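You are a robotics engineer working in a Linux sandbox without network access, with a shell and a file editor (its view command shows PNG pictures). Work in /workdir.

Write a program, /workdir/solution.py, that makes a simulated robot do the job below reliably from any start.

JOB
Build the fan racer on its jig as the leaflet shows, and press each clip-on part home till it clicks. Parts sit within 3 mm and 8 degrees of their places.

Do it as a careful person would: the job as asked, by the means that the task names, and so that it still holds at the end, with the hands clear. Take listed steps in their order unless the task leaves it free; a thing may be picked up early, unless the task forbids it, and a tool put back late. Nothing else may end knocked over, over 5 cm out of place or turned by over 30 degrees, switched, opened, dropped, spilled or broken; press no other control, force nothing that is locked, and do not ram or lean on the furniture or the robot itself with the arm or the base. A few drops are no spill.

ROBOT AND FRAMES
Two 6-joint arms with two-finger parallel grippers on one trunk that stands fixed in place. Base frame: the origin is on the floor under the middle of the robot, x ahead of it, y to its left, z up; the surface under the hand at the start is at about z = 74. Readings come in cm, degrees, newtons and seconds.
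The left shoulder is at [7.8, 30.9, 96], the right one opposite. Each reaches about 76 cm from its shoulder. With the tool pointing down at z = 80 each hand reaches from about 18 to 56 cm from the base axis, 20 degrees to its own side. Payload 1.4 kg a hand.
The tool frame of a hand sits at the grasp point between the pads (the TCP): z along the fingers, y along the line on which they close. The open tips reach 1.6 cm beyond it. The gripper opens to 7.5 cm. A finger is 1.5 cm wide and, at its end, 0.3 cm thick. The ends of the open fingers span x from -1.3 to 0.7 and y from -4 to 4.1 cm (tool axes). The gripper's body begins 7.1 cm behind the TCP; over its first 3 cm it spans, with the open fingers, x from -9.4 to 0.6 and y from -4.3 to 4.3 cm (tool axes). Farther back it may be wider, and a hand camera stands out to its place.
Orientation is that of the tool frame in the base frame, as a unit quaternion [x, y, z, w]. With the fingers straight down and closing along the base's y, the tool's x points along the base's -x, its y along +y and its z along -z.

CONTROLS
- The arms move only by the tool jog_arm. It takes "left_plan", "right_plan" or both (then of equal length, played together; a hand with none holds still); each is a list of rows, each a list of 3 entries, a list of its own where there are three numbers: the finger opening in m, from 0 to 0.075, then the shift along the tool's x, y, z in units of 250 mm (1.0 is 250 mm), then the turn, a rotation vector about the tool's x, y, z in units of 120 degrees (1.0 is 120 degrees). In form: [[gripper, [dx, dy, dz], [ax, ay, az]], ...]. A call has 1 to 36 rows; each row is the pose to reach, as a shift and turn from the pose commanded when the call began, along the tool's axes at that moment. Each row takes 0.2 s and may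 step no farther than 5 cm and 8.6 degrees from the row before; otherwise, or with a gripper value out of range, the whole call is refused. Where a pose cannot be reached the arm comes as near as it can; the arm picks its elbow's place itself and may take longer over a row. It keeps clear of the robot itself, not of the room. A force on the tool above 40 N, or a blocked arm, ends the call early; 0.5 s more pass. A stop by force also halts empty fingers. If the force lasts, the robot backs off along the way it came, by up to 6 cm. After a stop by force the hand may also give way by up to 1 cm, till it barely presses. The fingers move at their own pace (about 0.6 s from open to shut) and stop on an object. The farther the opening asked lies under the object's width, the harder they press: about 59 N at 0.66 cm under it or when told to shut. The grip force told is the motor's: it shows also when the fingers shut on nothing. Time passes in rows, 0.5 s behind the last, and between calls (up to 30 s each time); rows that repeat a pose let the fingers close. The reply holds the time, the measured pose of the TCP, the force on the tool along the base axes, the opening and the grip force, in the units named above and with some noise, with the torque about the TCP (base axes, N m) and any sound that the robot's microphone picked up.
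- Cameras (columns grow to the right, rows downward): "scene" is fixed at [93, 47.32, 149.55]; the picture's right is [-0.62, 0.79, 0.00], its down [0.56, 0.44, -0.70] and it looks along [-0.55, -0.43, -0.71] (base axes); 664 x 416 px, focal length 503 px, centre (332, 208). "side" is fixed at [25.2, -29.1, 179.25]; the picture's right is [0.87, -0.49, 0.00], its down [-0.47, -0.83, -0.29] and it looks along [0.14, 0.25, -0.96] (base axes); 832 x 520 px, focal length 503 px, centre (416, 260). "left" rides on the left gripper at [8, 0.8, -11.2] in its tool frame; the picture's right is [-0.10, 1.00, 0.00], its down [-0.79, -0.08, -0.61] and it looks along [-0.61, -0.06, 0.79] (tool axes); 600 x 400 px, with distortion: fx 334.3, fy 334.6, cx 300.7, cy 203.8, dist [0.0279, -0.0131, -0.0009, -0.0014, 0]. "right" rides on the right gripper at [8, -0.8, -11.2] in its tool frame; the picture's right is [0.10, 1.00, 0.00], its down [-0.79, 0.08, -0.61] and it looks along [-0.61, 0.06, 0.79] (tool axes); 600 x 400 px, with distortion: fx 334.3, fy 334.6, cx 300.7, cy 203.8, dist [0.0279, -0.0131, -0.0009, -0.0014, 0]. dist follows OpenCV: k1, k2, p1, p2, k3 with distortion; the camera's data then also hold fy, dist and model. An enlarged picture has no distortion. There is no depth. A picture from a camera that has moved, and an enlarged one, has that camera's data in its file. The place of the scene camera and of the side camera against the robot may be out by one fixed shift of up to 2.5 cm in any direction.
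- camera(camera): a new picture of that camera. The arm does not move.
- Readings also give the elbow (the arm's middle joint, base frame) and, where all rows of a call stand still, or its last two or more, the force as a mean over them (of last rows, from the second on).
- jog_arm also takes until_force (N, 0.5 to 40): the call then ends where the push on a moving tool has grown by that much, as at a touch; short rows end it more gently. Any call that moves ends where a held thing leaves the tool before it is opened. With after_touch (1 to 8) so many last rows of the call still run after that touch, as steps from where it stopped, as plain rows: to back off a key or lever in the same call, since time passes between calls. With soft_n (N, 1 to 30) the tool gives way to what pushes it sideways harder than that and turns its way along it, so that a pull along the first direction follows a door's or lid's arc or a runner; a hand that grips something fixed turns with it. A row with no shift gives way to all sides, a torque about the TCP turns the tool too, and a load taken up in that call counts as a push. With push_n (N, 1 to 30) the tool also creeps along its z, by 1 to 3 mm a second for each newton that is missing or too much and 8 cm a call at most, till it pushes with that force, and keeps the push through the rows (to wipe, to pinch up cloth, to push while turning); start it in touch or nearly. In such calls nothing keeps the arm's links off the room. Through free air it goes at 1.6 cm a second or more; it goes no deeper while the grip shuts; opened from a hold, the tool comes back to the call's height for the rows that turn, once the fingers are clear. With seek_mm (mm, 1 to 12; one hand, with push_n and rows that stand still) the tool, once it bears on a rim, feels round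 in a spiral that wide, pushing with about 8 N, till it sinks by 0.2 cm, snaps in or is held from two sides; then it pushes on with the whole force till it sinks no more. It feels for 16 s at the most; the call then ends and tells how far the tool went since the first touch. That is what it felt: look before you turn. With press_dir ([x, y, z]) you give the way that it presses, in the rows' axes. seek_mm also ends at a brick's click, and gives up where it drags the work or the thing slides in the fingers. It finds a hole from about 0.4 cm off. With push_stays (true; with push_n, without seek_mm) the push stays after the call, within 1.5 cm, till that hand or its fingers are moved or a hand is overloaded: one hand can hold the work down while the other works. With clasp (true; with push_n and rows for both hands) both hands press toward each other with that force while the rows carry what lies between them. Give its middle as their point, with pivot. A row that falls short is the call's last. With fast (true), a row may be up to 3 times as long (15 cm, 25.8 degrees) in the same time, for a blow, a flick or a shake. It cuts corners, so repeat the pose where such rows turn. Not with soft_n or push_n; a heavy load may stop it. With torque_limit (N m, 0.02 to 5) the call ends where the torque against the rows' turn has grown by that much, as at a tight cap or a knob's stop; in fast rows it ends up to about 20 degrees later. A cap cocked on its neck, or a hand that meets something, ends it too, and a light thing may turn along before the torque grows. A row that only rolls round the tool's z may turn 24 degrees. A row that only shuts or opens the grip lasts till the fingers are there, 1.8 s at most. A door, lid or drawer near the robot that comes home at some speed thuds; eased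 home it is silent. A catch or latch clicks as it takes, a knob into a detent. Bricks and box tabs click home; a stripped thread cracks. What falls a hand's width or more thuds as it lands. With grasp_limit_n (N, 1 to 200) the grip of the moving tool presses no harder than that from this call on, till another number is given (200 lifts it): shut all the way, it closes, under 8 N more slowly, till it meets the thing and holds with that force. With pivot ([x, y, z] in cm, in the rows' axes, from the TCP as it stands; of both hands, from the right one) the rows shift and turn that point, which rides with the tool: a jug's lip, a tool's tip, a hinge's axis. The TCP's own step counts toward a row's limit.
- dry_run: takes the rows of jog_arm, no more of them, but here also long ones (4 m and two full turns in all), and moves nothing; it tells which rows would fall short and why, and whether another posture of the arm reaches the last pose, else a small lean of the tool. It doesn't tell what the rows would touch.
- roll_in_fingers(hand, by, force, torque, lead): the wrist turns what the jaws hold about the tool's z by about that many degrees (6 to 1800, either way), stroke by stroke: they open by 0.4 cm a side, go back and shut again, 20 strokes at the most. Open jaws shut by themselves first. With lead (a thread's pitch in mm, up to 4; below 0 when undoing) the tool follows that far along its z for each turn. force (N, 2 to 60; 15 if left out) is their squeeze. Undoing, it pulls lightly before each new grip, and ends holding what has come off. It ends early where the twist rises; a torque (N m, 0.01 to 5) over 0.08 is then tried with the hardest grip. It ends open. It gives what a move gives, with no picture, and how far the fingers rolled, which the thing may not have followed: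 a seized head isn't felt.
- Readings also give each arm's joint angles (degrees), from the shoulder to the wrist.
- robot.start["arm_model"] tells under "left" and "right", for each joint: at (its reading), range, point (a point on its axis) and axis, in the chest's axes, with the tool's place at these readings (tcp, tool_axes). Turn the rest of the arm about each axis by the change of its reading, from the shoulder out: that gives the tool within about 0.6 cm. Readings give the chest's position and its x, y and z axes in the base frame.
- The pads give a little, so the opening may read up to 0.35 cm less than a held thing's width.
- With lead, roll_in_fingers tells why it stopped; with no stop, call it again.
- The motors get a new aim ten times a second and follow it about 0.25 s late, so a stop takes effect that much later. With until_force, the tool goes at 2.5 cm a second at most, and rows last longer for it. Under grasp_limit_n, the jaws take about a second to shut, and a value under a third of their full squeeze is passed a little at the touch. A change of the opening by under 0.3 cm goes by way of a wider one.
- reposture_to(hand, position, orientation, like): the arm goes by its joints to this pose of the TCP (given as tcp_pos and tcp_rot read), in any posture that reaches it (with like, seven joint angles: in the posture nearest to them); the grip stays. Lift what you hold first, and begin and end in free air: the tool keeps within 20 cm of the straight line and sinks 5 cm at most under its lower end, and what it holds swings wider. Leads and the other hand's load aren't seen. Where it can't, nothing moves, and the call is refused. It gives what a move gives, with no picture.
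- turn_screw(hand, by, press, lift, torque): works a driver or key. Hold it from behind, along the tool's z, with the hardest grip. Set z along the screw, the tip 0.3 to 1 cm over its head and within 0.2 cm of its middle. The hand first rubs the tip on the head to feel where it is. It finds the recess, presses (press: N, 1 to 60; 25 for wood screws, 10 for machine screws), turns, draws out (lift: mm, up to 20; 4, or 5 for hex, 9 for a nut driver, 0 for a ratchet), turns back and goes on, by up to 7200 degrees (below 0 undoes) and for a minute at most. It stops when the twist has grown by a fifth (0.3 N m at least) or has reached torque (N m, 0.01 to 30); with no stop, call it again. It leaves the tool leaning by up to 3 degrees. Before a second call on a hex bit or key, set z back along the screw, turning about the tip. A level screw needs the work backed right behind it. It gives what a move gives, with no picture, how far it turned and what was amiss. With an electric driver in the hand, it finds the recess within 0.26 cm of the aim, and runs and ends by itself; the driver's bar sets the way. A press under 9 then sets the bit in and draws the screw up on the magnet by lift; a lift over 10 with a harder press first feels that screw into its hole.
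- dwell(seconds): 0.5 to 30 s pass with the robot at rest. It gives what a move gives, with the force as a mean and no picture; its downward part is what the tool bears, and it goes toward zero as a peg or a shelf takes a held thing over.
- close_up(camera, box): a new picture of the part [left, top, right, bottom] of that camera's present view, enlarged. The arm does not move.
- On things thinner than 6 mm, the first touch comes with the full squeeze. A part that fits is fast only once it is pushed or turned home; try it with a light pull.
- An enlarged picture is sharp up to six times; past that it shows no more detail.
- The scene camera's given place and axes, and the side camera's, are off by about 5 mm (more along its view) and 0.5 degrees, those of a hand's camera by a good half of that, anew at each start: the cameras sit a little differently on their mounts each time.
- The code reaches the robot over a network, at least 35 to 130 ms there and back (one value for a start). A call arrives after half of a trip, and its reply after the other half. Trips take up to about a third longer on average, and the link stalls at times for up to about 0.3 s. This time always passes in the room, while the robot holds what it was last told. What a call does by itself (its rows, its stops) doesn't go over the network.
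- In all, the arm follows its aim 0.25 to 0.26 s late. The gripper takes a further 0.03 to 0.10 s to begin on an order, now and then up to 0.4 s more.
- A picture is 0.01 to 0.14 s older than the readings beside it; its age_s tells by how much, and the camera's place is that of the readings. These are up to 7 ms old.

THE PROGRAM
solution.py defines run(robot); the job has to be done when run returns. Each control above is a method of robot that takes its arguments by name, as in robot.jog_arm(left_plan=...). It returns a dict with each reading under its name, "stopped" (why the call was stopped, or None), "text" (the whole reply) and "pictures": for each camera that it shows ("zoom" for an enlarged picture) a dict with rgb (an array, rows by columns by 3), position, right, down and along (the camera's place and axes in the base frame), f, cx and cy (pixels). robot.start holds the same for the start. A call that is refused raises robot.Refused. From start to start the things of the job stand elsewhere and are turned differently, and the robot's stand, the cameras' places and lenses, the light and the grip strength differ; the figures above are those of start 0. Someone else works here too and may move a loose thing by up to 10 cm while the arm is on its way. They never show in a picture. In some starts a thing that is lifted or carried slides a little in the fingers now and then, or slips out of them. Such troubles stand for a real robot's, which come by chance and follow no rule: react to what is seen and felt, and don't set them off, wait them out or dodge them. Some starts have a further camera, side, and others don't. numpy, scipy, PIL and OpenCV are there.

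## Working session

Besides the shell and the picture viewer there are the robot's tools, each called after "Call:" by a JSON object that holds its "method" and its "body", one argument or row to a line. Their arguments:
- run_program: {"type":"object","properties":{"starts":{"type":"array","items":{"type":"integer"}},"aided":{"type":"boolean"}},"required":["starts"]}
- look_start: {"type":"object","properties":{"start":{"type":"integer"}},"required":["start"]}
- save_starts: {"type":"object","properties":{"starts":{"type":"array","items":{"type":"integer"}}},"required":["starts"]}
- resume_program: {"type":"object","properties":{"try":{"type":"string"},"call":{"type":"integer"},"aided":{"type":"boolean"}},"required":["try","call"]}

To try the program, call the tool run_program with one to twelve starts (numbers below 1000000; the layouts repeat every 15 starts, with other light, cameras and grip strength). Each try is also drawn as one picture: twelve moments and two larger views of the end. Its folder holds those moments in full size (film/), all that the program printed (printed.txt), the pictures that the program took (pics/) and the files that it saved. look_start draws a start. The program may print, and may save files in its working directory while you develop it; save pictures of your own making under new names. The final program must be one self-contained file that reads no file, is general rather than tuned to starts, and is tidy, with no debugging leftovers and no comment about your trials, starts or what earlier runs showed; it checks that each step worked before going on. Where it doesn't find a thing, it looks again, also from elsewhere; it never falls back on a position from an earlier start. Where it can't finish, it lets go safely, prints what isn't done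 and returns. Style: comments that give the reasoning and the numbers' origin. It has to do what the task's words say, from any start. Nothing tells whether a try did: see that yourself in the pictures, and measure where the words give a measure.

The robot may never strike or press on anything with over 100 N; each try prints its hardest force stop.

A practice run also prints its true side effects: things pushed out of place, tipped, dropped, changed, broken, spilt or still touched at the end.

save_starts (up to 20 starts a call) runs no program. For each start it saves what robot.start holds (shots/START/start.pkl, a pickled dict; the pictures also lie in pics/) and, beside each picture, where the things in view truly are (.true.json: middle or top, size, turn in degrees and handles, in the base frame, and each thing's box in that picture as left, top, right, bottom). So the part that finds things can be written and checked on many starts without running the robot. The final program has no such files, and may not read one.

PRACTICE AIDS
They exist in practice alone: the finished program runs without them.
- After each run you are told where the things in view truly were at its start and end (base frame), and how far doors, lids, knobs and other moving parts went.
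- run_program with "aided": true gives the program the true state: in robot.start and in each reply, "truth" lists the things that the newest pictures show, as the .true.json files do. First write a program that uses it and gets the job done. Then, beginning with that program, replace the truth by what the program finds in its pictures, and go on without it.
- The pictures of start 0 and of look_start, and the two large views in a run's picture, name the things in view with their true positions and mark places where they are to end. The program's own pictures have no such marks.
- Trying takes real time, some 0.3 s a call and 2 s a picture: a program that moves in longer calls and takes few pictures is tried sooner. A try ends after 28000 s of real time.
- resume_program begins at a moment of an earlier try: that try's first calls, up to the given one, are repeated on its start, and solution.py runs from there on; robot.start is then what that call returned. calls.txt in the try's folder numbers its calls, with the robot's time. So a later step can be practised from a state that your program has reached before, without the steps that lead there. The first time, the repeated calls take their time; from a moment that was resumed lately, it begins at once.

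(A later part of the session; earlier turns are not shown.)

```bash
cd /workdir && wc -l src/*.py && cat dev/mk.sh && cat dev/dbg.py && cat src/e_plan.py
```

```text
   228 src/a_geo.py
   187 src/b_models.py
    80 src/b_parts.py
   361 src/c_fit.py
   291 src/d_arm.py
   357 src/e_plan.py
   279 src/f_find.py
   406 src/g_bench.py
   331 src/h_job.py
   257 src/i_run.py
  2777 total
#!/bin/sh
cd /workdir; cat src/*.py "$@" > solution.py; python3 -m py_compile solution.py

import pickle,traceback
np.set_printoptions(suppress=True,precision=2,linewidth=170)
def _draw(view,fit):
    im=np.ascontiguousarray(np.clip(view.rgb[...,::-1],0,255).astype(np.uint8))
    for m in (fit.marks if fit else []):
        if m.view is view:
            px=view.pixels(apply(m.thing.node.T,m.points))
            for p,a in zip(px,m.agreed):
                c=(0,255,0) if a>.4 else (0,255,255) if a>.1 else (0,0,255)
                cv2.circle(im,tuple(int(v) for v in np.round((p-.5)*8)),5,c,-1,cv2.LINE_AA,3)
    return np.ascontiguousarray(im[::-1,::-1]) if view.hand is not None else im
def _watch(self,fit,views,first=0):
    self.shots+=not first
    for k,v in enumerate(views): cv2.imwrite(f'w{self.shots:03d}_{k+first}.jpg',_draw(v,fit),[cv2.IMWRITE_JPEG_QUALITY,85])
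def LOG(*a,**k):
    with open('log.txt','a') as f: print(*a,file=f,**k)
Bench.watch,Bench.shots,Bench.log=_watch,0,staticmethod(LOG)
Bench.show=lambda self,g:"%.1f,%.1f,%.1f° %.2f,%.2f,%.2f"%(*deg(g[:3]),*g[3:])
_run=run
def run(robot):
    try: _run(robot)
    except Exception: LOG(traceback.format_exc()); print(traceback.format_exc()[-300:])
    LOG('END cpu',time.process_time())
# ---- dev abort
class Abort(BaseException): pass
LIMIT=[2900]
_getattr=Listener.__getattr__
def _ga(self,control):
    f=_getattr(self,control)
    def call(**a):
        r=f(**a)
        if 'truth' in r: TRUTH[:]=r['truth']
        if r.get('time',0)>LIMIT[0]: raise Abort()
        return r
    return call
TRUTH=[]
Listener.__getattr__=_ga
_run2=run
def run(robot):
    try: _run2(robot)
    except Abort: LOG('ABORT'); print('abort')
def truth(self,*names):
    out=[]
    for t in TRUTH:
        if any(n in t['name'] for n in names):
            out.append("%s %.2f,%.2f,%.2f t%s y%s"%(t['name'].split()[-1],*apply(inv(self.car),t['centre']),t['tilt'],t['yaw']))
    LOG(' TRUE',*out,sep=' | ')
def truth(self,*names):
    out=[]
    for t in TRUTH:
        p=apply(inv(self.car),t['centre'])
        if any(n in t['name'] for n in names) and abs(p[1])<6 and abs(p[0])<17:
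            out.append("%s %.2f,%.2f,%.2f t%s y%s"%(t['name'].split()[-1][:4],*p,t['tilt'],t['yaw']))
    if out: LOG(' TRUE',*out,sep=' | ')
_accept=Job.accept
def _acc(self,part,step):
    r=_accept(self,part,step); truth(self,*((part.kind[:5],) if not 10<step<14 else ('pylon','motor','clamp','prop'))); return r
Job.accept=_acc

# ---------------------------------------------------------------------------------------------
# Planning: where there is room for the gripper, and how a part gets from where it lies to its seat.
# ---------------------------------------------------------------------------------------------
def finger_points():
    """Points on the fingers' edges and faces at an opening of 0, and how much of a further opening each
    goes along with. Near the tips they lie so close that no wall of the kit passes between them. A finger's
    hollow back is taken as filled."""
    points = []
    for depth in (0, 0.25, 0.5, 0.8, 1.1, 1.4, 1.8, 2.2, 2.7, 3.2, 3.8, 4.4, 5.1, 5.8, 6.6):
        back, inner, outer = (np.interp(depth, TIP - FINGER[::step, 0], FINGER[::step, k]) for k, step in ((1, 1), (2, 1), (3, 2)))
        points += [(x, inner, TIP - depth, 0) for x in np.linspace(back, 0.6, 2 if depth else 4)]
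        points += [(x, outer, TIP - depth, 1) for x in np.linspace(back, 0.6, 3 if depth else 4)]
        points += [(x, 0.7 * outer, TIP - depth, 0.2) for x in np.linspace(back, 0.6, 2 if depth else 4) if depth < 1]
    points = np.vstack([np.array(points) * (1, s, 1, 1) for s in BOTH])
    return points[:, :3], points[:, 3]


def bulk_points():
    """Points on the gripper's body, the wrist behind it, and the camera with its rod."""
    body = [(x, y, z) for x, y, z in product(np.linspace(-9.4, 0.7, 7), np.linspace(-4.8, 4.8, 7), (-6.9, -9, -11))
            if z > -7 or x in (-9.4, 0.7) or abs(y) > 4.7]
    wrist = [(4.5 * np.cos(a) - WRIST_TO_TCP[0], 4.5 * np.sin(a), z) for a in np.arange(10) * np.pi / 5 for z in (-14, -17, -21)]
    camera = [(8.3 + x, y, z - 11.5) for x, z in ((1.5, 0), (0, 1.5), (-1.5, 0), (0, -1.5)) for y in (-1.8, 0, 1.8)]
    return np.array(body + wrist + camera + [(x, 0, -11) for x in (2, 3.5, 5)])


FINGER_POINTS, OUTER = finger_points()
BULK_POINTS = bulk_points()
SIGHT_POINTS = np.linspace((1.5, 0, -1), (7, 0, -9.5), 16)       # from near the fingertips to the camera, whose view is to be free


class Space:
    """A map of the heights of some things in hundredths of a cm, kept once for each of some margins around them."""
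    CELL, XS, YS = 0.1, np.arange(5, 90, 0.1), np.arange(-66, 66, 0.1)
    MARGINS = np.array([0, 0.1, 0.2, 0.3, 0.5, 0.9, 2.0])

    def __init__(self, solids):
        top = np.zeros((len(self.XS), len(self.YS)), np.float32)
        for shape, T in solids:
            np.maximum(top, skyline(shape, T, self.XS, self.YS), out=top)
        self.layers = [np.round(100 * top).astype(np.int16)]
        for more in np.diff(self.MARGINS):
            disc = cv2.getStructuringElement(cv2.MORPH_ELLIPSE, (2 * round(more / self.CELL) + 1,) * 2)
            self.layers.append(cv2.dilate(self.layers[-1], disc) + np.int16(round(60 * more)))

    def cells(self, points):
        rows, columns = (np.clip((points[..., k] - line[0]) / self.CELL + 0.5, 0, len(line) - 1).astype(np.int32)
                         for k, line in enumerate((self.XS, self.YS)))
        return rows * len(self.YS) + columns

    def height(self, points, layer=0):
        return self.layers[layer].take(self.cells(points)) / np.float32(100)

    def clearance(self, points, layer):
        """How high the lowest of each set of points is over that layer."""
        return (points[..., 2] - self.height(points, layer)).min(-1)

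    def level(self, points, layers):
        """How many of these layers each set of points is above."""
        cells, left, count = self.cells(points), np.arange(len(points)), np.zeros(len(points), int)
        for layer in layers:
            left = left[(100 * points[left, :, 2] > self.layers[layer].take(cells[left])).all(-1)]
            count[left] += 1
        return count


def gripper_points(tools, widths, spare):
    """The points of the fingers, from where they hold to spare outside that, and of the bulk, at some tool poses."""
    tools = tools.astype(np.float32)
    fingers = np.tile(FINGER_POINTS.astype(np.float32), (len(tools), 1, 1))
    fingers[..., 1] += np.sign(FINGER_POINTS[:, 1]) * (np.reshape(widths, (-1, 1)) / 2 + spare * OUTER)
    return [p @ tools[:, :3, :3].swapaxes(1, 2) + tools[:, None, :3, 3] for p in (fingers, BULK_POINTS.astype(np.float32))]


def stance_costs(arm, space, tools, widths, spare, away):
    """What speaks against each of some tool poses (inf where it can't be taken). The fingers must have room
    to open by spare, and the tool to stand off by away (in the world's axes)."""
    costs, widths = np.full(len(tools), np.inf), np.broadcast_to(widths, len(tools))
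    chosen = np.flatnonzero(tools[:, 2, 2] < 0)
    off = tools[chosen].copy()
    off[:, :3, 3] += np.broadcast_to(away, (len(tools), 3))[chosen]
    joints, joints_off = arm.flex.angles(tools[chosen]), arm.flex.angles(off)
    joints, joints_off = (j - arm.flex.values[:6] for j in (joints, joints_off))
    left = np.minimum(leeway(joints), leeway(joints_off) + 2)
    wrist = tools[chosen, :3, 3] - tools[chosen, :3, :3] @ WRIST_TO_TCP
    fine = (left > 2) & (wrist[:, 1] * SIDES[arm.side] > -18)       # farther over, it would meet the other arm
    for T in arm.barred:
        fine &= (norm(tools[chosen, :3, 3] - T[:3, 3], axis=1) > 7) | ((tools[chosen, :3, :3] * T[:3, :3]).sum((1, 2)) < 2.95)
    near = fine & (tools[chosen, 0, 3] < 42)
    fine[near] = np.minimum(own_room(arm.side, joints[near]), own_room(arm.side, joints_off[near])) > 0
    chosen, left, elbow = chosen[fine], left[fine], joints[fine, 2]
    # The pose may yet have to be corrected by some degrees, a stretched arm is hard to steer, and a leaning
    # tool gives its camera a grazing view.
    costs[chosen] = 1.5 * np.exp(-(left - 2) / 5) + 4 * np.exp(-(elbow - 35) / 11)
    costs[chosen] += 3 * (1 + tools[chosen, 2, 2]) + 4 * np.maximum(-tools[chosen, 2, 0] - 0.5, 0)
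    for some in np.array_split(chosen, len(chosen) // 500 + 1):
        fingers, bulk = gripper_points(tools[some], widths[some], spare)
        costs[some] += np.array([np.inf, 7, 3.5, 1.5, 0.5, 0])[space.level(fingers, range(5))]
        costs[some] += np.array([np.inf, 4, 1, 0])[space.level(bulk, (4, 5, 6))]
        costs[some] += 5 * (space.clearance(SIGHT_POINTS @ tools[some, :3, :3].swapaxes(1, 2) + tools[some, None, :3, 3], 0) < 0)
    return costs


def pinch_grasps(pieces, frame, low, high, slack, dislike):
    """All grasps on the two faces of a part that lie at the heights low and high in some frame: for each
    the tool's pose in the part's frame, the middle of the pads' touch, the width, its weakness and its family."""
    cell, corners = 0.1, apply(frame, pieces.hull)
    us, vs = (np.arange(c.min() - 2.45, c.max() + 2.5, cell) for c in corners.T[:2])
    top, bottom = skyline(pieces, frame, us, vs), -skyline(pieces, np.diag([1, 1, -1, 1]) @ frame, us, vs)
    faces = ((np.abs(top - high) < slack) & (np.abs(bottom - low) < slack)).astype(np.float32)
    blocked = ((top > high + 0.07) | (bottom < low - 0.07)).astype(np.float32)
    grid = np.stack(np.meshgrid(us, vs, indexing="ij"), -1)
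    offsets = np.stack(np.mgrid[-70:71, -70:71], -1) * cell
    total = lambda image, mask: cv2.filter2D(image, -1, mask.astype(np.float32), borderType=cv2.BORDER_CONSTANT)
    found = []
    for angle, flip in product(rad(np.arange(0, 360, 6)), BOTH):
        z = np.array([np.cos(angle), np.sin(angle), 0])
        R = np.array([np.cross(flip * EZ, z), flip * EZ, z]).T
        x, depth = offsets @ R[:2, 0], -offsets @ z[:2]
        outline = lambda grown: (depth > -grown) & (x < 0.6 + grown) & (x > -0.58 - 0.9 * depth - 1.3 * grown)
        pad = (outline(-0.15) & (x > -0.9) & (depth < 2.6))[42:-42, 42:-42]
        count = total(faces, pad)
        good = (count > 3.5) & (total(blocked, outline(0.15)) + total(faces, outline(0) & (depth > 3.2)) < 0.5)
        for step in range(2, 9):
            rows, columns = (step * k for k in np.nonzero(good[::step, ::step]))
            if len(rows) <= 70:
                break
        count = count[rows, columns]
        u, v, squares = (total(faces * np.float32(g), pad)[rows, columns] / count for g in (grid[..., 0], grid[..., 1], (grid ** 2).sum(-1)))
        # A wide patch of touch keeps the part from turning between the pads, and a large one forgives a miss.
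        # One that lies only along the pads' rims may squirt the part away.
        weakness = 0.6 / np.sqrt(np.maximum(squares - u * u - v * v, 0.004)) + 0.4 / (cell * np.sqrt(count)) + dislike
        weakness += 4 * np.exp(-total(faces, pad & outline(-0.4)[42:-42, 42:-42])[rows, columns] / 3)
        for tip, middle, weak in zip(grid[rows, columns], zip(u, v), weakness):
            tool = pose(R, np.r_[tip, (low + high) / 2] - TIP * z)
            if ((corners - tool[:3, 3]) @ z).min() > -6:        # nothing reaches the gripper's body
                found.append((inv(frame) @ tool, apply(inv(frame), (*middle, (low + high) / 2)), high - low, weak, angle + 7 * flip + 20 * high))
    return found


def propeller_grasps():
    """The propeller has no two faces to pinch. It is held at three points of its rim: one finger on a blade's
    tip, the other across the two other blades, for which the fingers lean till their slanting edges lie nearly flat.
    On its post they reach well under the blades; should it lie on the mat, they can only skim that."""
    found = []
    for way, tilt, heel, weakness in [(way, tilt, -0.1, 2) for way in BOTH for tilt in (36, 40, 44)] + [(1, 42, 0.1, 6), (1, 43, 0.12, 6)]:
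        frame = turn(EZ, 8 - 2 * way)       # its x runs from the one finger to the other
        z = np.array([0, way * np.sin(rad(tilt)), -np.cos(rad(tilt))])
        x = np.array([0, way * np.cos(rad(tilt)), np.sin(rad(tilt))])
        rise = 4.2 * np.tan(rad(48 - tilt))
        corner = np.array([-0.6, 1.98 * way, heel if heel > 0 else min(heel, (0.5 if way > 0 else -0.1) - rise)])
        tool = pose(np.array([x, np.cross(z, x), z]).T, corner + 0.58 * x - TIP * z)
        found.append((frame @ tool, np.array([0, 0, 0.5]), 5.5, weakness, 100 * way + tilt))
    return found


def touches(shape, axes):
    """The poses, with some given axes in a shape's frame, in which the shut fingertips come down on its top;
    the points that they touch; and what speaks against each: a slope or a brink, and a lever to tip it."""
    line, spots = np.arange(-14, 14, 0.05), np.arange(-2.4, 2.5, 0.2)
    top, cross = np.maximum(skyline(shape, np.eye(4), line, line), -20), cv2.getStructuringElement(cv2.MORPH_CROSS, (3, 3))
    tips = np.vstack([list(product(np.linspace(-0.58, 0.6, 9), np.linspace(-0.3, 0.3, 5), [TIP])), FINGER_POINTS]) - TIP * EZ
    found = [(np.zeros((0, 4, 4)), np.zeros((0, 3)), np.zeros(0))]
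    for R in axes:
        points = (tips @ R.T).astype(np.float32)
        rows, columns = (np.round((spots[:, None] + points[:, k] - line[0]) / 0.05).astype(int) for k in (0, 1))
        lifts = top[rows[:, None], columns] - points[:, 2]
        lift = lifts.max(-1)
        middles, bearing = np.dstack([*np.meshgrid(spots, spots, indexing="ij"), lift]), lifts > lift[..., None] - 0.04
        touched = middles + bearing.astype(np.float32) @ points / bearing.sum(-1, keepdims=True)
        doubt = 12 * np.maximum(cv2.dilate(lift, cross) - lift, lift - cv2.erode(lift, cross)) + 1.5 * norm(touched[..., :2], axis=-1)
        good = (doubt < 7) & (lift > 0)
        tools = np.tile(pose(R), (good.sum(), 1, 1))
        tools[:, :3, 3] = middles[good] - TIP * R[:, 2]
        found.append((tools, touched[good], doubt[good]))
    return [np.concatenate(column) for column in zip(*found)]


class Grasps:
    """The grasps of one kind of part, as arrays."""

    def __init__(self, kind):
        found = [grasp for pinch in KINDS[kind].pinches for grasp in pinch_grasps(FELT_SHAPES[kind], *pinch)] or propeller_grasps()
        self.tool, self.touch, self.width, self.weakness, family = (np.array(column, float) for column in zip(*found))
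        self.family, self.alike = np.unique(family, return_inverse=True)[1], KINDS[kind].alike

    def blame(self, number):
        """A grasp that has failed would fail again, and so would those that come from within 15 degrees of it."""
        axes = (self.alike @ self.tool[number])[:, :3]
        like = (self.tool[:, :3, 2] @ axes[..., 2].T > 0.965) & (np.abs(self.tool[:, :3, 1] @ axes[..., 1].T) > 0.9)
        self.weakness += 2 * like.any(1)

    def best(self, costs, count):
        """The cheapest few grasps of each family, i.e. of each way to come at a pair of faces."""
        order = np.lexsort((costs, self.family))
        rank = np.arange(len(order)) - np.searchsorted(self.family[order], self.family[order])
        return order[(rank < count) & np.isfinite(costs[order])]


def resting(shape, down):
    """The direction in a shape that ends up pointing down when it is let go with this one down."""
    planes = ConvexHull(shape.hull).equations
    weights = shape.skin[2].sum(0)
    depths = -planes @ np.r_[weights @ shape.skin[0] / weights.sum(), 1]
    for _ in range(12):     # it tips onto the facet that is under its middle, again and again
        down = planes[(planes[:, :3] @ down / depths).argmax(), :3]
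    return down


def stances(arm, space, poses, alike, tools, widths, spare, away=None):
    """For each pose of a part and each grasp: the cost, and the number of the part's best look-alike.
    The tool stands off by away, or else 4 cm back."""
    frames, costs = (poses[:, None] @ alike).reshape(-1, 1, 4, 4), []
    for some in np.array_split(frames, min(len(frames) * len(tools) // 10000 + 1, len(frames))):
        world = (some @ tools).reshape(-1, 4, 4)
        off = 4 * world[:, :3, :3] @ BACK if away is None else away
        costs.append(stance_costs(arm, space, world, np.broadcast_to(widths, (len(some), len(tools))).ravel(), spare, off))
    costs = np.concatenate(costs).reshape(len(poses), len(alike), len(tools))
    return costs.min(1), costs.argmin(1)


class Route:
    """The ways of one part to its seat. Where no grasp suits both the place where it lies and the seat,
    it is set down on the mat in between, turned or righted, and taken anew by either hand.
    With some points to keep from, it is only to be put aside. With askew, it is gripped as if it lay turned
    by that much, and the fingers, opened wider, are left to turn it their way."""
    DETOUR, TAKING_SPARE, PUTTING_SPARE = 4.0, 0.3, 0.15

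    def __init__(self, arms, space, mat, part, grasps, seat, keep_from=(), askew=None):
        self.arms, self.space, self.mat, self.part, self.seat, self.keep_from = arms, space, mat, part, seat, keep_from
        self.kind, self.grasps, self.askew = KINDS[part.kind], grasps, askew
        self.lying, self.spare = (part.node.T, self.TAKING_SPARE) if askew is None else (part.node.T @ askew, 0.7)
        g = self.grasps
        self.taking = {arm: self.takes(arm, self.lying[None], g.tool, g.width, self.spare)[0][0] + g.weakness for arm in arms}
        self.seating = {arm: self.seats(arm, g.tool, g.width, g.touch)[0] + g.weakness for arm in arms}
        self.few = np.unique(np.concatenate([g.best(c, 1) for c in (g.weakness, *self.taking.values(), *self.seating.values())]))

    def takes(self, arm, poses, tools, widths, spare=TAKING_SPARE):
        return stances(arm, self.space, poses, self.kind.alike, tools, widths, spare)

    def puts(self, arm, poses, tools, widths):
        return stances(arm, self.space, poses, self.kind.alike, tools, widths, self.PUTTING_SPARE, 3 * EZ)

    def seats(self, arm, tools, widths, touches):
        """The cost of seating the part with each of some grasps, and its pose then. Where the fingers have no room to
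        go all the way, any part can be let go 3 mm short and be pressed home afterwards. A part that is held off its
        middle tends to tip as it is pressed, and one that is held high is aimed badly."""
        kind = self.kind
        endings = list(product(enumerate(kind.leans), ((0, 0), (kind.drop, 2) if kind.drop else (0.3, 8))))
        goals = np.array([self.seat @ lean for (_, lean), _ in endings])
        stops = goals @ [shift(0, 0, short) for _, (short, _) in endings]
        costs, spins = stances(arm, self.space, stops, kind.spins, tools, widths, self.PUTTING_SPARE, 3 * self.seat[:3, 2])
        costs += [[4 * (leant > 0) + dislike] for (leant, _), (_, dislike) in endings]
        leverage = norm(touches[:, :2], axis=1) * (0.6 if kind.clips else 0.2) + 0.15 * np.abs(touches[:, 2])
        return costs.min(0) + leverage, goals[costs.argmin(0)] @ kind.spins[np.choose(costs.argmin(0), spins)]

    def spots(self, count):
        """Some well spread places on the mat with room around them, as near as may be to both arms."""
        space, size = self.space, norm(self.part.shape.hull[:, :2], axis=1).max()
        free = cv2.distanceTransform((np.abs(space.layers[0] / 100 - MAT_Z) < 0.1).astype(np.uint8), cv2.DIST_L2, 5).ravel() * space.CELL
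        places = apply(self.mat, [(x, y, 0) for x in np.arange(-13, 14) for y in np.arange(-34, 35)])
        room = free[space.cells(places)] - size
        merit = np.where(room > 0.8, np.minimum(room, 3.5) - 0.1 * np.abs(places[:, 0] - 40) - 0.05 * np.abs(places[:, 1]), -np.inf)
        for point in self.keep_from:
            merit[norm(places - point, axis=1) < 13] = -np.inf
        found = []
        while len(found) < count and np.isfinite(merit.max()):
            found.append(places[merit.argmax()])
            merit[norm(places - found[-1], axis=1) < 7] = -np.inf
        return found

    def postures(self):
        """The ways for the part to lie in between, each with the ways to be let go so that it falls that way.
        One regrasp turns it by a quarter at most, so from its back it goes by way of a side."""
        shape, down = self.part.shape, -self.part.node.T[2, :3]
        if down[2] < -0.7:
            return [(np.eye(4), [np.eye(4)])]
        downs = [-EZ]
        for start in [down] + [s * axis for axis in (EX, EY) for s in BOTH if down[2] > 0.5]:
            if all(np.max(self.kind.alike[:, :3, :3] @ resting(shape, start) @ other) < 0.9 for other in downs):
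                downs.append(resting(shape, start))
        found = []
        for side in downs:
            lying = pose(aligning(side, -EZ))
            leans = [turn(axis, 13 * s) @ lying for axis in (EX, EY) for s in BOTH
                     if resting(shape, -(turn(axis, 16 * s) @ lying)[2, :3]) @ side > 0.98]
            found.append((lying, [lying] + leans * bool(side @ down < 0.7)))
        return found

    @cached_property
    def rests(self):
        """Poses to let the part go in, the cost of going on from each, and that of going by one with each of the few grasps."""
        hull, g, postures = self.part.shape.hull, self.grasps, self.postures()
        stand = lambda T: shift(0, 0, -apply(T, hull)[:, 2].min()) @ T
        lying, let_go, falls_to, risks = [], [], [], []
        for spot, (posture, leans) in product(self.spots(6 if len(postures) < 3 else 3), postures):
            for yaw in turns(EZ, 12)[:max(12 // ((posture @ self.kind.alike @ inv(posture))[:, 2, 2] > 0.99).sum(), 1)]:
                let_go += [shift(*spot) @ yaw @ stand(lean) for lean in leans]
                falls_to += [len(lying)] * len(leans)
                risks += [self.DETOUR] + [self.DETOUR + 2] * (len(leans) - 1)
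                lying.append(shift(*spot) @ yaw @ stand(posture))
        lying, let_go = np.reshape(lying, (-1, 4, 4)), np.reshape(let_go, (-1, 4, 4))
        few = g.tool[self.few], g.width[self.few]
        taking = {arm: self.takes(arm, lying, *few)[0] + g.weakness[self.few] for arm in self.arms}
        putting = {arm: self.puts(arm, let_go, *few)[0] for arm in self.arms}
        via = dict.fromkeys(self.arms, np.inf)
        for _ in range(len(postures) + 1):
            values = np.min([(taking[arm] + np.minimum(self.seating[arm][self.few], via[arm])).min(1) for arm in self.arms], 0)
            values = np.minimum(values, 60)[falls_to] + risks       # a dead end is still a place to put it
            via = {arm: (putting[arm] + values[:, None]).min(0, initial=np.inf) for arm in self.arms}
        return let_go, values, via

    @cached_property
    def start(self):
        """The best way to take the part up: the cost of the whole way, the arm and the grasp's number."""
        totals = {arm: self.taking[arm] + (np.inf if len(self.keep_from) else self.seating[arm]) for arm in self.arms}
        least = self.hardship + min(c.min() for c in self.seating.values())
        if np.isfinite(self.hardship) and not min(c.min() for c in totals.values()) < least + self.DETOUR + 2:
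            for arm, total in totals.items():
                total[self.few] = np.minimum(total[self.few], self.taking[arm][self.few] + self.rests[2][arm])
        arm = min(totals, key=lambda a: totals[a].min())
        return totals[arm].min(), arm, totals[arm].argmin()

    @property
    def hardship(self):
        """The cost of the easiest grasp where the part lies."""
        return min(costs.min() for costs in self.taking.values())

    @property
    def direct(self):
        cost, arm, number = self.start
        return np.isclose(cost, self.taking[arm][number] + self.seating[arm][number])

    @cached_property
    def facing(self):
        """The look-alike of the lying part that this grasp goes for."""
        _, arm, number = self.start
        return self.kind.alike[self.takes(arm, self.lying[None], self.grasps.tool[[number]], self.grasps.width[number], self.spare)[1].item()]

    @property
    def first_stance(self):
        return self.lying @ self.facing @ self.grasps.tool[self.start[2]]

    def goal(self, arm, tool, number, to_seat=True):
        """Where to bring the part when a grasp has the tool at this pose in it: its pose there, and whether
        that is the seat. None if there is no place for it."""
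        g = self.grasps
        cost, seat = (a[0] for a in self.seats(arm, tool[None], g.width[number], g.touch[[number]]))
        cost = cost + g.weakness[number] if to_seat and not len(self.keep_from) else np.inf
        if not cost < min(c.min() for c in self.seating.values()) + self.DETOUR + 3:
            let_go, values, _ = self.rests
            costs, alike = (a[:, 0] for a in self.puts(arm, let_go, tool[None], g.width[number]))
            if (costs + values).min(initial=np.inf) + 1 + self.DETOUR * self.part.detours < cost:
                best = (costs + values).argmin()
                return let_go[best] @ self.kind.alike[alike[best]], False
        return (seat, True) if np.isfinite(cost) else None
```

```bash
cd /workdir && cat src/i_run.py
```

```text
# ---------------------------------------------------------------------------------------------
# The job
# ---------------------------------------------------------------------------------------------
class Job(Hands):
    def __init__(self, robot):
        super().__init__(robot)
        self.grasps_of, self.searches = cache(Grasps), 0
        self.taken_by = self.taken_from = self.trouble = None

    def begin(self):
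        """A fixed camera tells roughly where the mat is; all else is seen from the hands."""
        pictures = self.robot.start["pictures"]
        fixed = [camera for camera in ("scene", "side") if camera in pictures]
        self.lay_out(max((find_mat(pictures[camera]) for camera in fixed), key=lambda pair: pair[0])[1])
        space = self.space(unknown=apply(self.mat, [(-20, -48, 0), (22, 48, 0)]))
        for arm in self.arms[::-1]:
            self.calibrate(arm, space)
        self.survey(self.mat[:3, 3], 100)
        self.lost.clear()

    def seat(self, step):
        """The propeller goes on the shaft, wherever the motor has come to lie in its tray; all else has its place on the chassis."""
        kind, seat = STEPS[step]
        if kind != "propeller":
            return self.car @ seat
        motor = self.one("motor")
        return motor.node.T @ inv(STEPS[motor.step][1]) @ seat

    def seat_near(self, part, step):
        """The seat of a step, turned as near to a part as it leaves free."""
        return min(self.seat(step) @ KINDS[part.kind].spins, key=lambda T: apart(T, part.node.T)[1])

    def loose(self, kind):
        """The loose parts of a kind. One that was lost is looked for near its last place, and then all over the table."""
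        while self.lost:
            point = self.lost.pop()
            if self.missing():
                self.survey(point, 13)
        if not any(part.kind == kind and part.step is None for part in self.parts) and self.searches < 4:
            self.searches += 1
            self.parts = [part for part in self.parts if part.sure or part.step is not None]     # one may have been taken for another
            self.survey(self.mat[:3, 3], 100)
        found = [part for part in self.parts if part.kind == kind and part.step is None]
        if not found:
            self.shunned.clear()
            raise Trouble(f"no {kind} is to be found")
        return found

    def route(self, part, seat, *without, **options):
        return Route(self.arms, self.space(part, *without), self.mat, part, self.grasps_of(part.kind), seat, **options)

    def askew(self, route):
        """Where no good grasp fits a part as it lies, one may fit a little askew."""
        part, options = route.part, [(route.start[0] - 12, route)]
        for (axis, degrees), sign in product(((EX, 12), (EY, 12), (EZ, 15), (EX, 24), (EY, 24), (EZ, 30)), BOTH):
            turned = shift(*part.shape.middle) @ turn(axis, sign * degrees) @ shift(*-part.shape.middle)
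            other = self.route(part, route.seat, keep_from=route.keep_from, askew=turned)
            options.append((other.start[0] + degrees / 2, other))
        cost, route = min(options, key=lambda option: option[0])
        self.log(" askew", [round(min(o[0], 99)) for o in options])  #D
        if not np.isfinite(cost):
            raise Trouble(f"the {part.kind} can't be gripped where it lies")
        return route

    def removal(self, part, *points):
        """The route that puts a loose part aside, well away from some points."""
        self.log(" aside", part.kind)  #D
        if not part.sure:
            self.inspect(part)
        return self.route(part, self.car @ next(T for kind, T in STEPS if kind == part.kind), keep_from=points)

    def hindrance(self, route):
        """The removal of a loose part that is in the way of a route, if there is one."""
        part, seat = route.part, route.seat
        ends = [part.centre, seat[:3, 3]]
        distance = lambda other: norm(ends - other.centre, axis=1).min() - other.shape.radius
        near = sorted((other for other in self.parts if other is not part and other.step is None and distance(other) < 9), key=distance)
        free = route.start[0] > 17 and near and self.route(part, seat, *near)
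        if not free or not free.start[0] < route.start[0] - 8:
            return None
        other = min(near[:4], key=lambda other: min(self.route(part, seat, other).start[0], 1000) + distance(other) / 10)
        return self.removal(other, *ends, apply(free.first_stance, BULK_POINTS.mean(0) * (1, 1, 0.7)))

    def rescue(self, route):
        """The removal of a loose part that will be hard to grip once a route's part is in its seat, if there is one."""
        seated = Thing(route.part.shape, route.seat)
        for other in self.parts:
            distance = norm(apply(route.seat, seated.shape.hull) - other.centre, axis=1).min() - other.shape.radius
            if other is not route.part and other.step is None and distance < 3:
                now = self.route(other, route.seat).hardship
                self.fixed.append(seated)
                later = self.route(other, route.seat).hardship
                self.fixed.remove(seated)
                if later > now + 6:
                    return self.removal(other, route.part.centre, route.seat[:3, 3])
        return None

    def carry(self, step=None):
        """Brings the held part to the seat of a step, or else to a place on the mat; tells whether it is home."""
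        arm, part, route = self.arm, self.held, self.taken_by
        for _ in range(5):
            plan = route.goal(arm, self.stance(np.eye(4)), self.grasp, step is not None)
            goal, at_seat = plan or (self.taken_from, False)
            self.travel(arm, self.stance(goal @ shift(0, 0, 4) if at_seat else moved(goal, 3 * EZ)))
            if self.look_held():
                continue
            if not at_seat:
                if route.direct and step is not None:
                    self.log(" (not direct after all)", end="")  #D
                    route.grasps.blame(self.grasp)
                    part.detours += 1
                self.set_down(goal)
                return False
            spin = inv(route.seat) @ goal
            with self.steadying(part, self.stance(goal)):
                if self.insert(lambda: self.seat(step) @ spin):
                    return True
            route.grasps.blame(self.grasp)
            step, part.doubted = None, True
        raise Trouble(f"the {part.kind} keeps sliding in the fingers")

    def fetch(self, route, step=None):
        self.take(route)
        self.taken_by, self.taken_from = route, route.part.node.T
        self.check(self.arm.move(moved(self.arm.tool, 4 * EZ)))
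        return self.carry(step)

    def empty_hand(self):
        """Sets down what is still held after a mishap; if that fails too, where it was taken from, and unseen."""
        if self.held and not self.guarded(self.carry) and self.held:
            self.travel(self.arm, self.stance(moved(self.taken_from, 3 * EZ)))
            self.look()
            self.set_down(self.taken_from)

    def gauge(self, part, seat):
        """Measures a part that lies in its bay from three sides, as one view doesn't tell a tilt of two degrees."""
        views, part.node = [], Node(seat)
        for _ in range(3):
            view = self.look_at(part.centre, part.shape.radius, views)
            views.append(self.closer(view, part.centre, part.shape.radius + 0.8))
            views[-1].eye = Node(view.eye.T, 0.05, 0.1)
        part.node, part.weight = Node(seat, spread=spread_of((1, 3, 3), (0.2, 0.12, 0.15), seat[:3, :3])), 1.0
        fit = Fit(views, self.things, (0.5, 0.25, 0.12, 0.06))
        self.watch(fit, views)  #D
        self.log(f" gauge {fit.support(part)[0]:.2f}", self.show(gap(inv(seat) @ part.node.T, np.eye(4))), self.shots)  #D
        part.node, part.weight = Node(part.node.T), 0
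        return fit.support(part)[0]

    def accept(self, part, step):
        """Takes a part as done if it is seen in its seat. Pegs and cradles leave it no way to be a little off;
        in a bay, one end may rest on the rim. One that has clicked serves as a landmark from then on."""
        kind, seat = KINDS[part.kind], self.seat_near(part, step)
        cm, degrees = kind.off(part.node.T, seat)
        self.log(f" accept {cm:.2f} {degrees:.1f}", self.show(gap(inv(seat) @ part.node.T, np.eye(4))), self.shots)  #D
        fine = cm < 0.55 and degrees < 10 or part.clipped and self.robot.clicks > self.clips_due
        if fine and kind.snug:
            seen = self.gauge(part, seat) > 0.2
            heights = apply(inv(seat) @ part.node.T, (2 * EX, -2 * EX))[:, 2]
            fine = seen and heights.max() < 0.16 and np.ptp(heights) < 0.13
        if fine:
            part.step = step
            part.node, part.weight = Node(seat if kind.clips else part.node.T), 0.5 * kind.clips
        return fine

    def mend(self, step):
        """Sees to it that as many clips hold as there are parts with one. The ear doesn't tell which one has popped.
        First come those that never clicked, then what the step's part sits on, then those nearest to it; the
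        propeller late, as pressing it takes both hands. All are pressed lightly before any is pressed hard."""
        clipping = [part for part in self.parts if part.step is not None and KINDS[part.kind].clips]
        host, point = KINDS[STEPS[step][0]].host, self.seat(step)[:3, 3]
        clipping.sort(key=lambda part: (part.clipped, part.kind != host, norm(part.node.T[:3, 3] - point) + 6 * (part.kind == "propeller")))
        for part, hard in [(part, False) for part in clipping[:3]] + [(part, part.kind not in ("lamp", "propeller")) for part in clipping]:
            if self.robot.clicks < self.clips_due:
                self.prod(part, (4, 8, 12) if hard else (3, 6))
        for part in clipping:       # one may have come off its pegs
            if self.robot.clicks < self.clips_due:
                step, part.step, part.weight, part.clipped = part.step, None, 0, False
                self.inspect(part)
                self.accept(part, step)

    def attempt(self, step):
        """One go at a step: it may get the part to its seat, or only nearer to that."""
        kind = STEPS[step][0]
        if kind == "propeller":     # the clamp may have shifted the motor; the looks with the propeller in hand refine this
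            motor = self.one("motor")
            if not motor.node.free:
                self.gauge(motor, self.seat(motor.step))
                motor.node, motor.weight = Node(motor.node.T, spread=spread_of(0.5, 0.04)), 1.0
        candidates, seat = self.loose(kind), self.seat(step)
        part = candidates[0]
        if len(candidates) > 1:
            part = min(candidates, key=lambda p: min(self.route(p, seat).start[0], 1000) * (norm(p.centre - seat[:3, 3]) > 2.5))
        if not part.sure:
            self.inspect(part)
            if self.lost or norm(part.node.T[:3, 3] - seat[:3, 3]) < 0.55 and self.accept(part, step):
                return
        part.clipped = False
        route = self.route(part, seat)
        route = self.rescue(route) or self.hindrance(route) or route
        if route.start[0] > 38:
            route = self.askew(route)
        part.detours += part.doubted        # it is first set down in the open, for a better look
        if self.fetch(route, step if route.part is part and not part.doubted else None):
            support = self.measure(part, Node(self.seat_near(part, step), 0.15, 2))
            self.log(f" end {support:.2f}", end="")  #D
            if support > 0.2 or self.robot.clicks > self.clips_due:
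                self.accept(part, step)

    def guarded(self, action, *arguments):
        """Tells whether an action went without a mishap; after one, the hand is got clear."""
        try:
            action(*arguments)
            return True
        except (Trouble, self.robot.refused) as trouble:
            self.log(" TROUBLE", trouble, self.shots)  #D
            self.trouble = trouble
        with suppress(self.robot.refused):
            self.recover()
        return False

    @property
    def left(self):
        return [step for step in range(len(STEPS)) if all(part.step != step for part in self.parts)]

    @property
    def done(self):
        return not self.left and self.robot.clicks >= self.clips_due

    def work(self):
        """Goes at the first step that isn't done, again and again, till twelve goes in a row have got it no farther."""
        step = farthest = idle = 0
        while idle < 12 and not self.done:
            if self.guarded(self.empty_hand) and self.guarded(self.mend, step) and self.left and self.robot.clicks >= self.clips_due:
                if step != self.left[0] or not farthest + idle: self.log(f"STEP {self.left[0]} {STEPS[self.left[0]][0]} t={self.arm.reply['time']:.0f} cpu={time.process_time():.0f}")  #D
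                step = self.left[0]
                self.guarded(self.attempt, step)
            reached = len(STEPS) - len(self.left) + self.robot.clicks
            farthest, idle = (reached, 0) if reached > farthest else (farthest, idle + 1)

    def leave(self):
        self.empty_hand()
        for arm in self.arms:
            self.park(arm, self.space())


def run(robot):
    job = Job(robot)
    if any(job.guarded(job.begin) for _ in range(3)):
        job.work()
    if not any(job.guarded(job.leave) for _ in range(3)) and job.held:
        job.arm.grip(WIDEST)
    if job.done:
        print("The fan racer is built.")
        return
    print("Not fitted:", ", ".join(STEPS[step][0] for step in job.left) or "nothing")
    print(f"{job.robot.clicks} of {job.clips_due} fitted clips are home. The last mishap: {job.trouble}")
```

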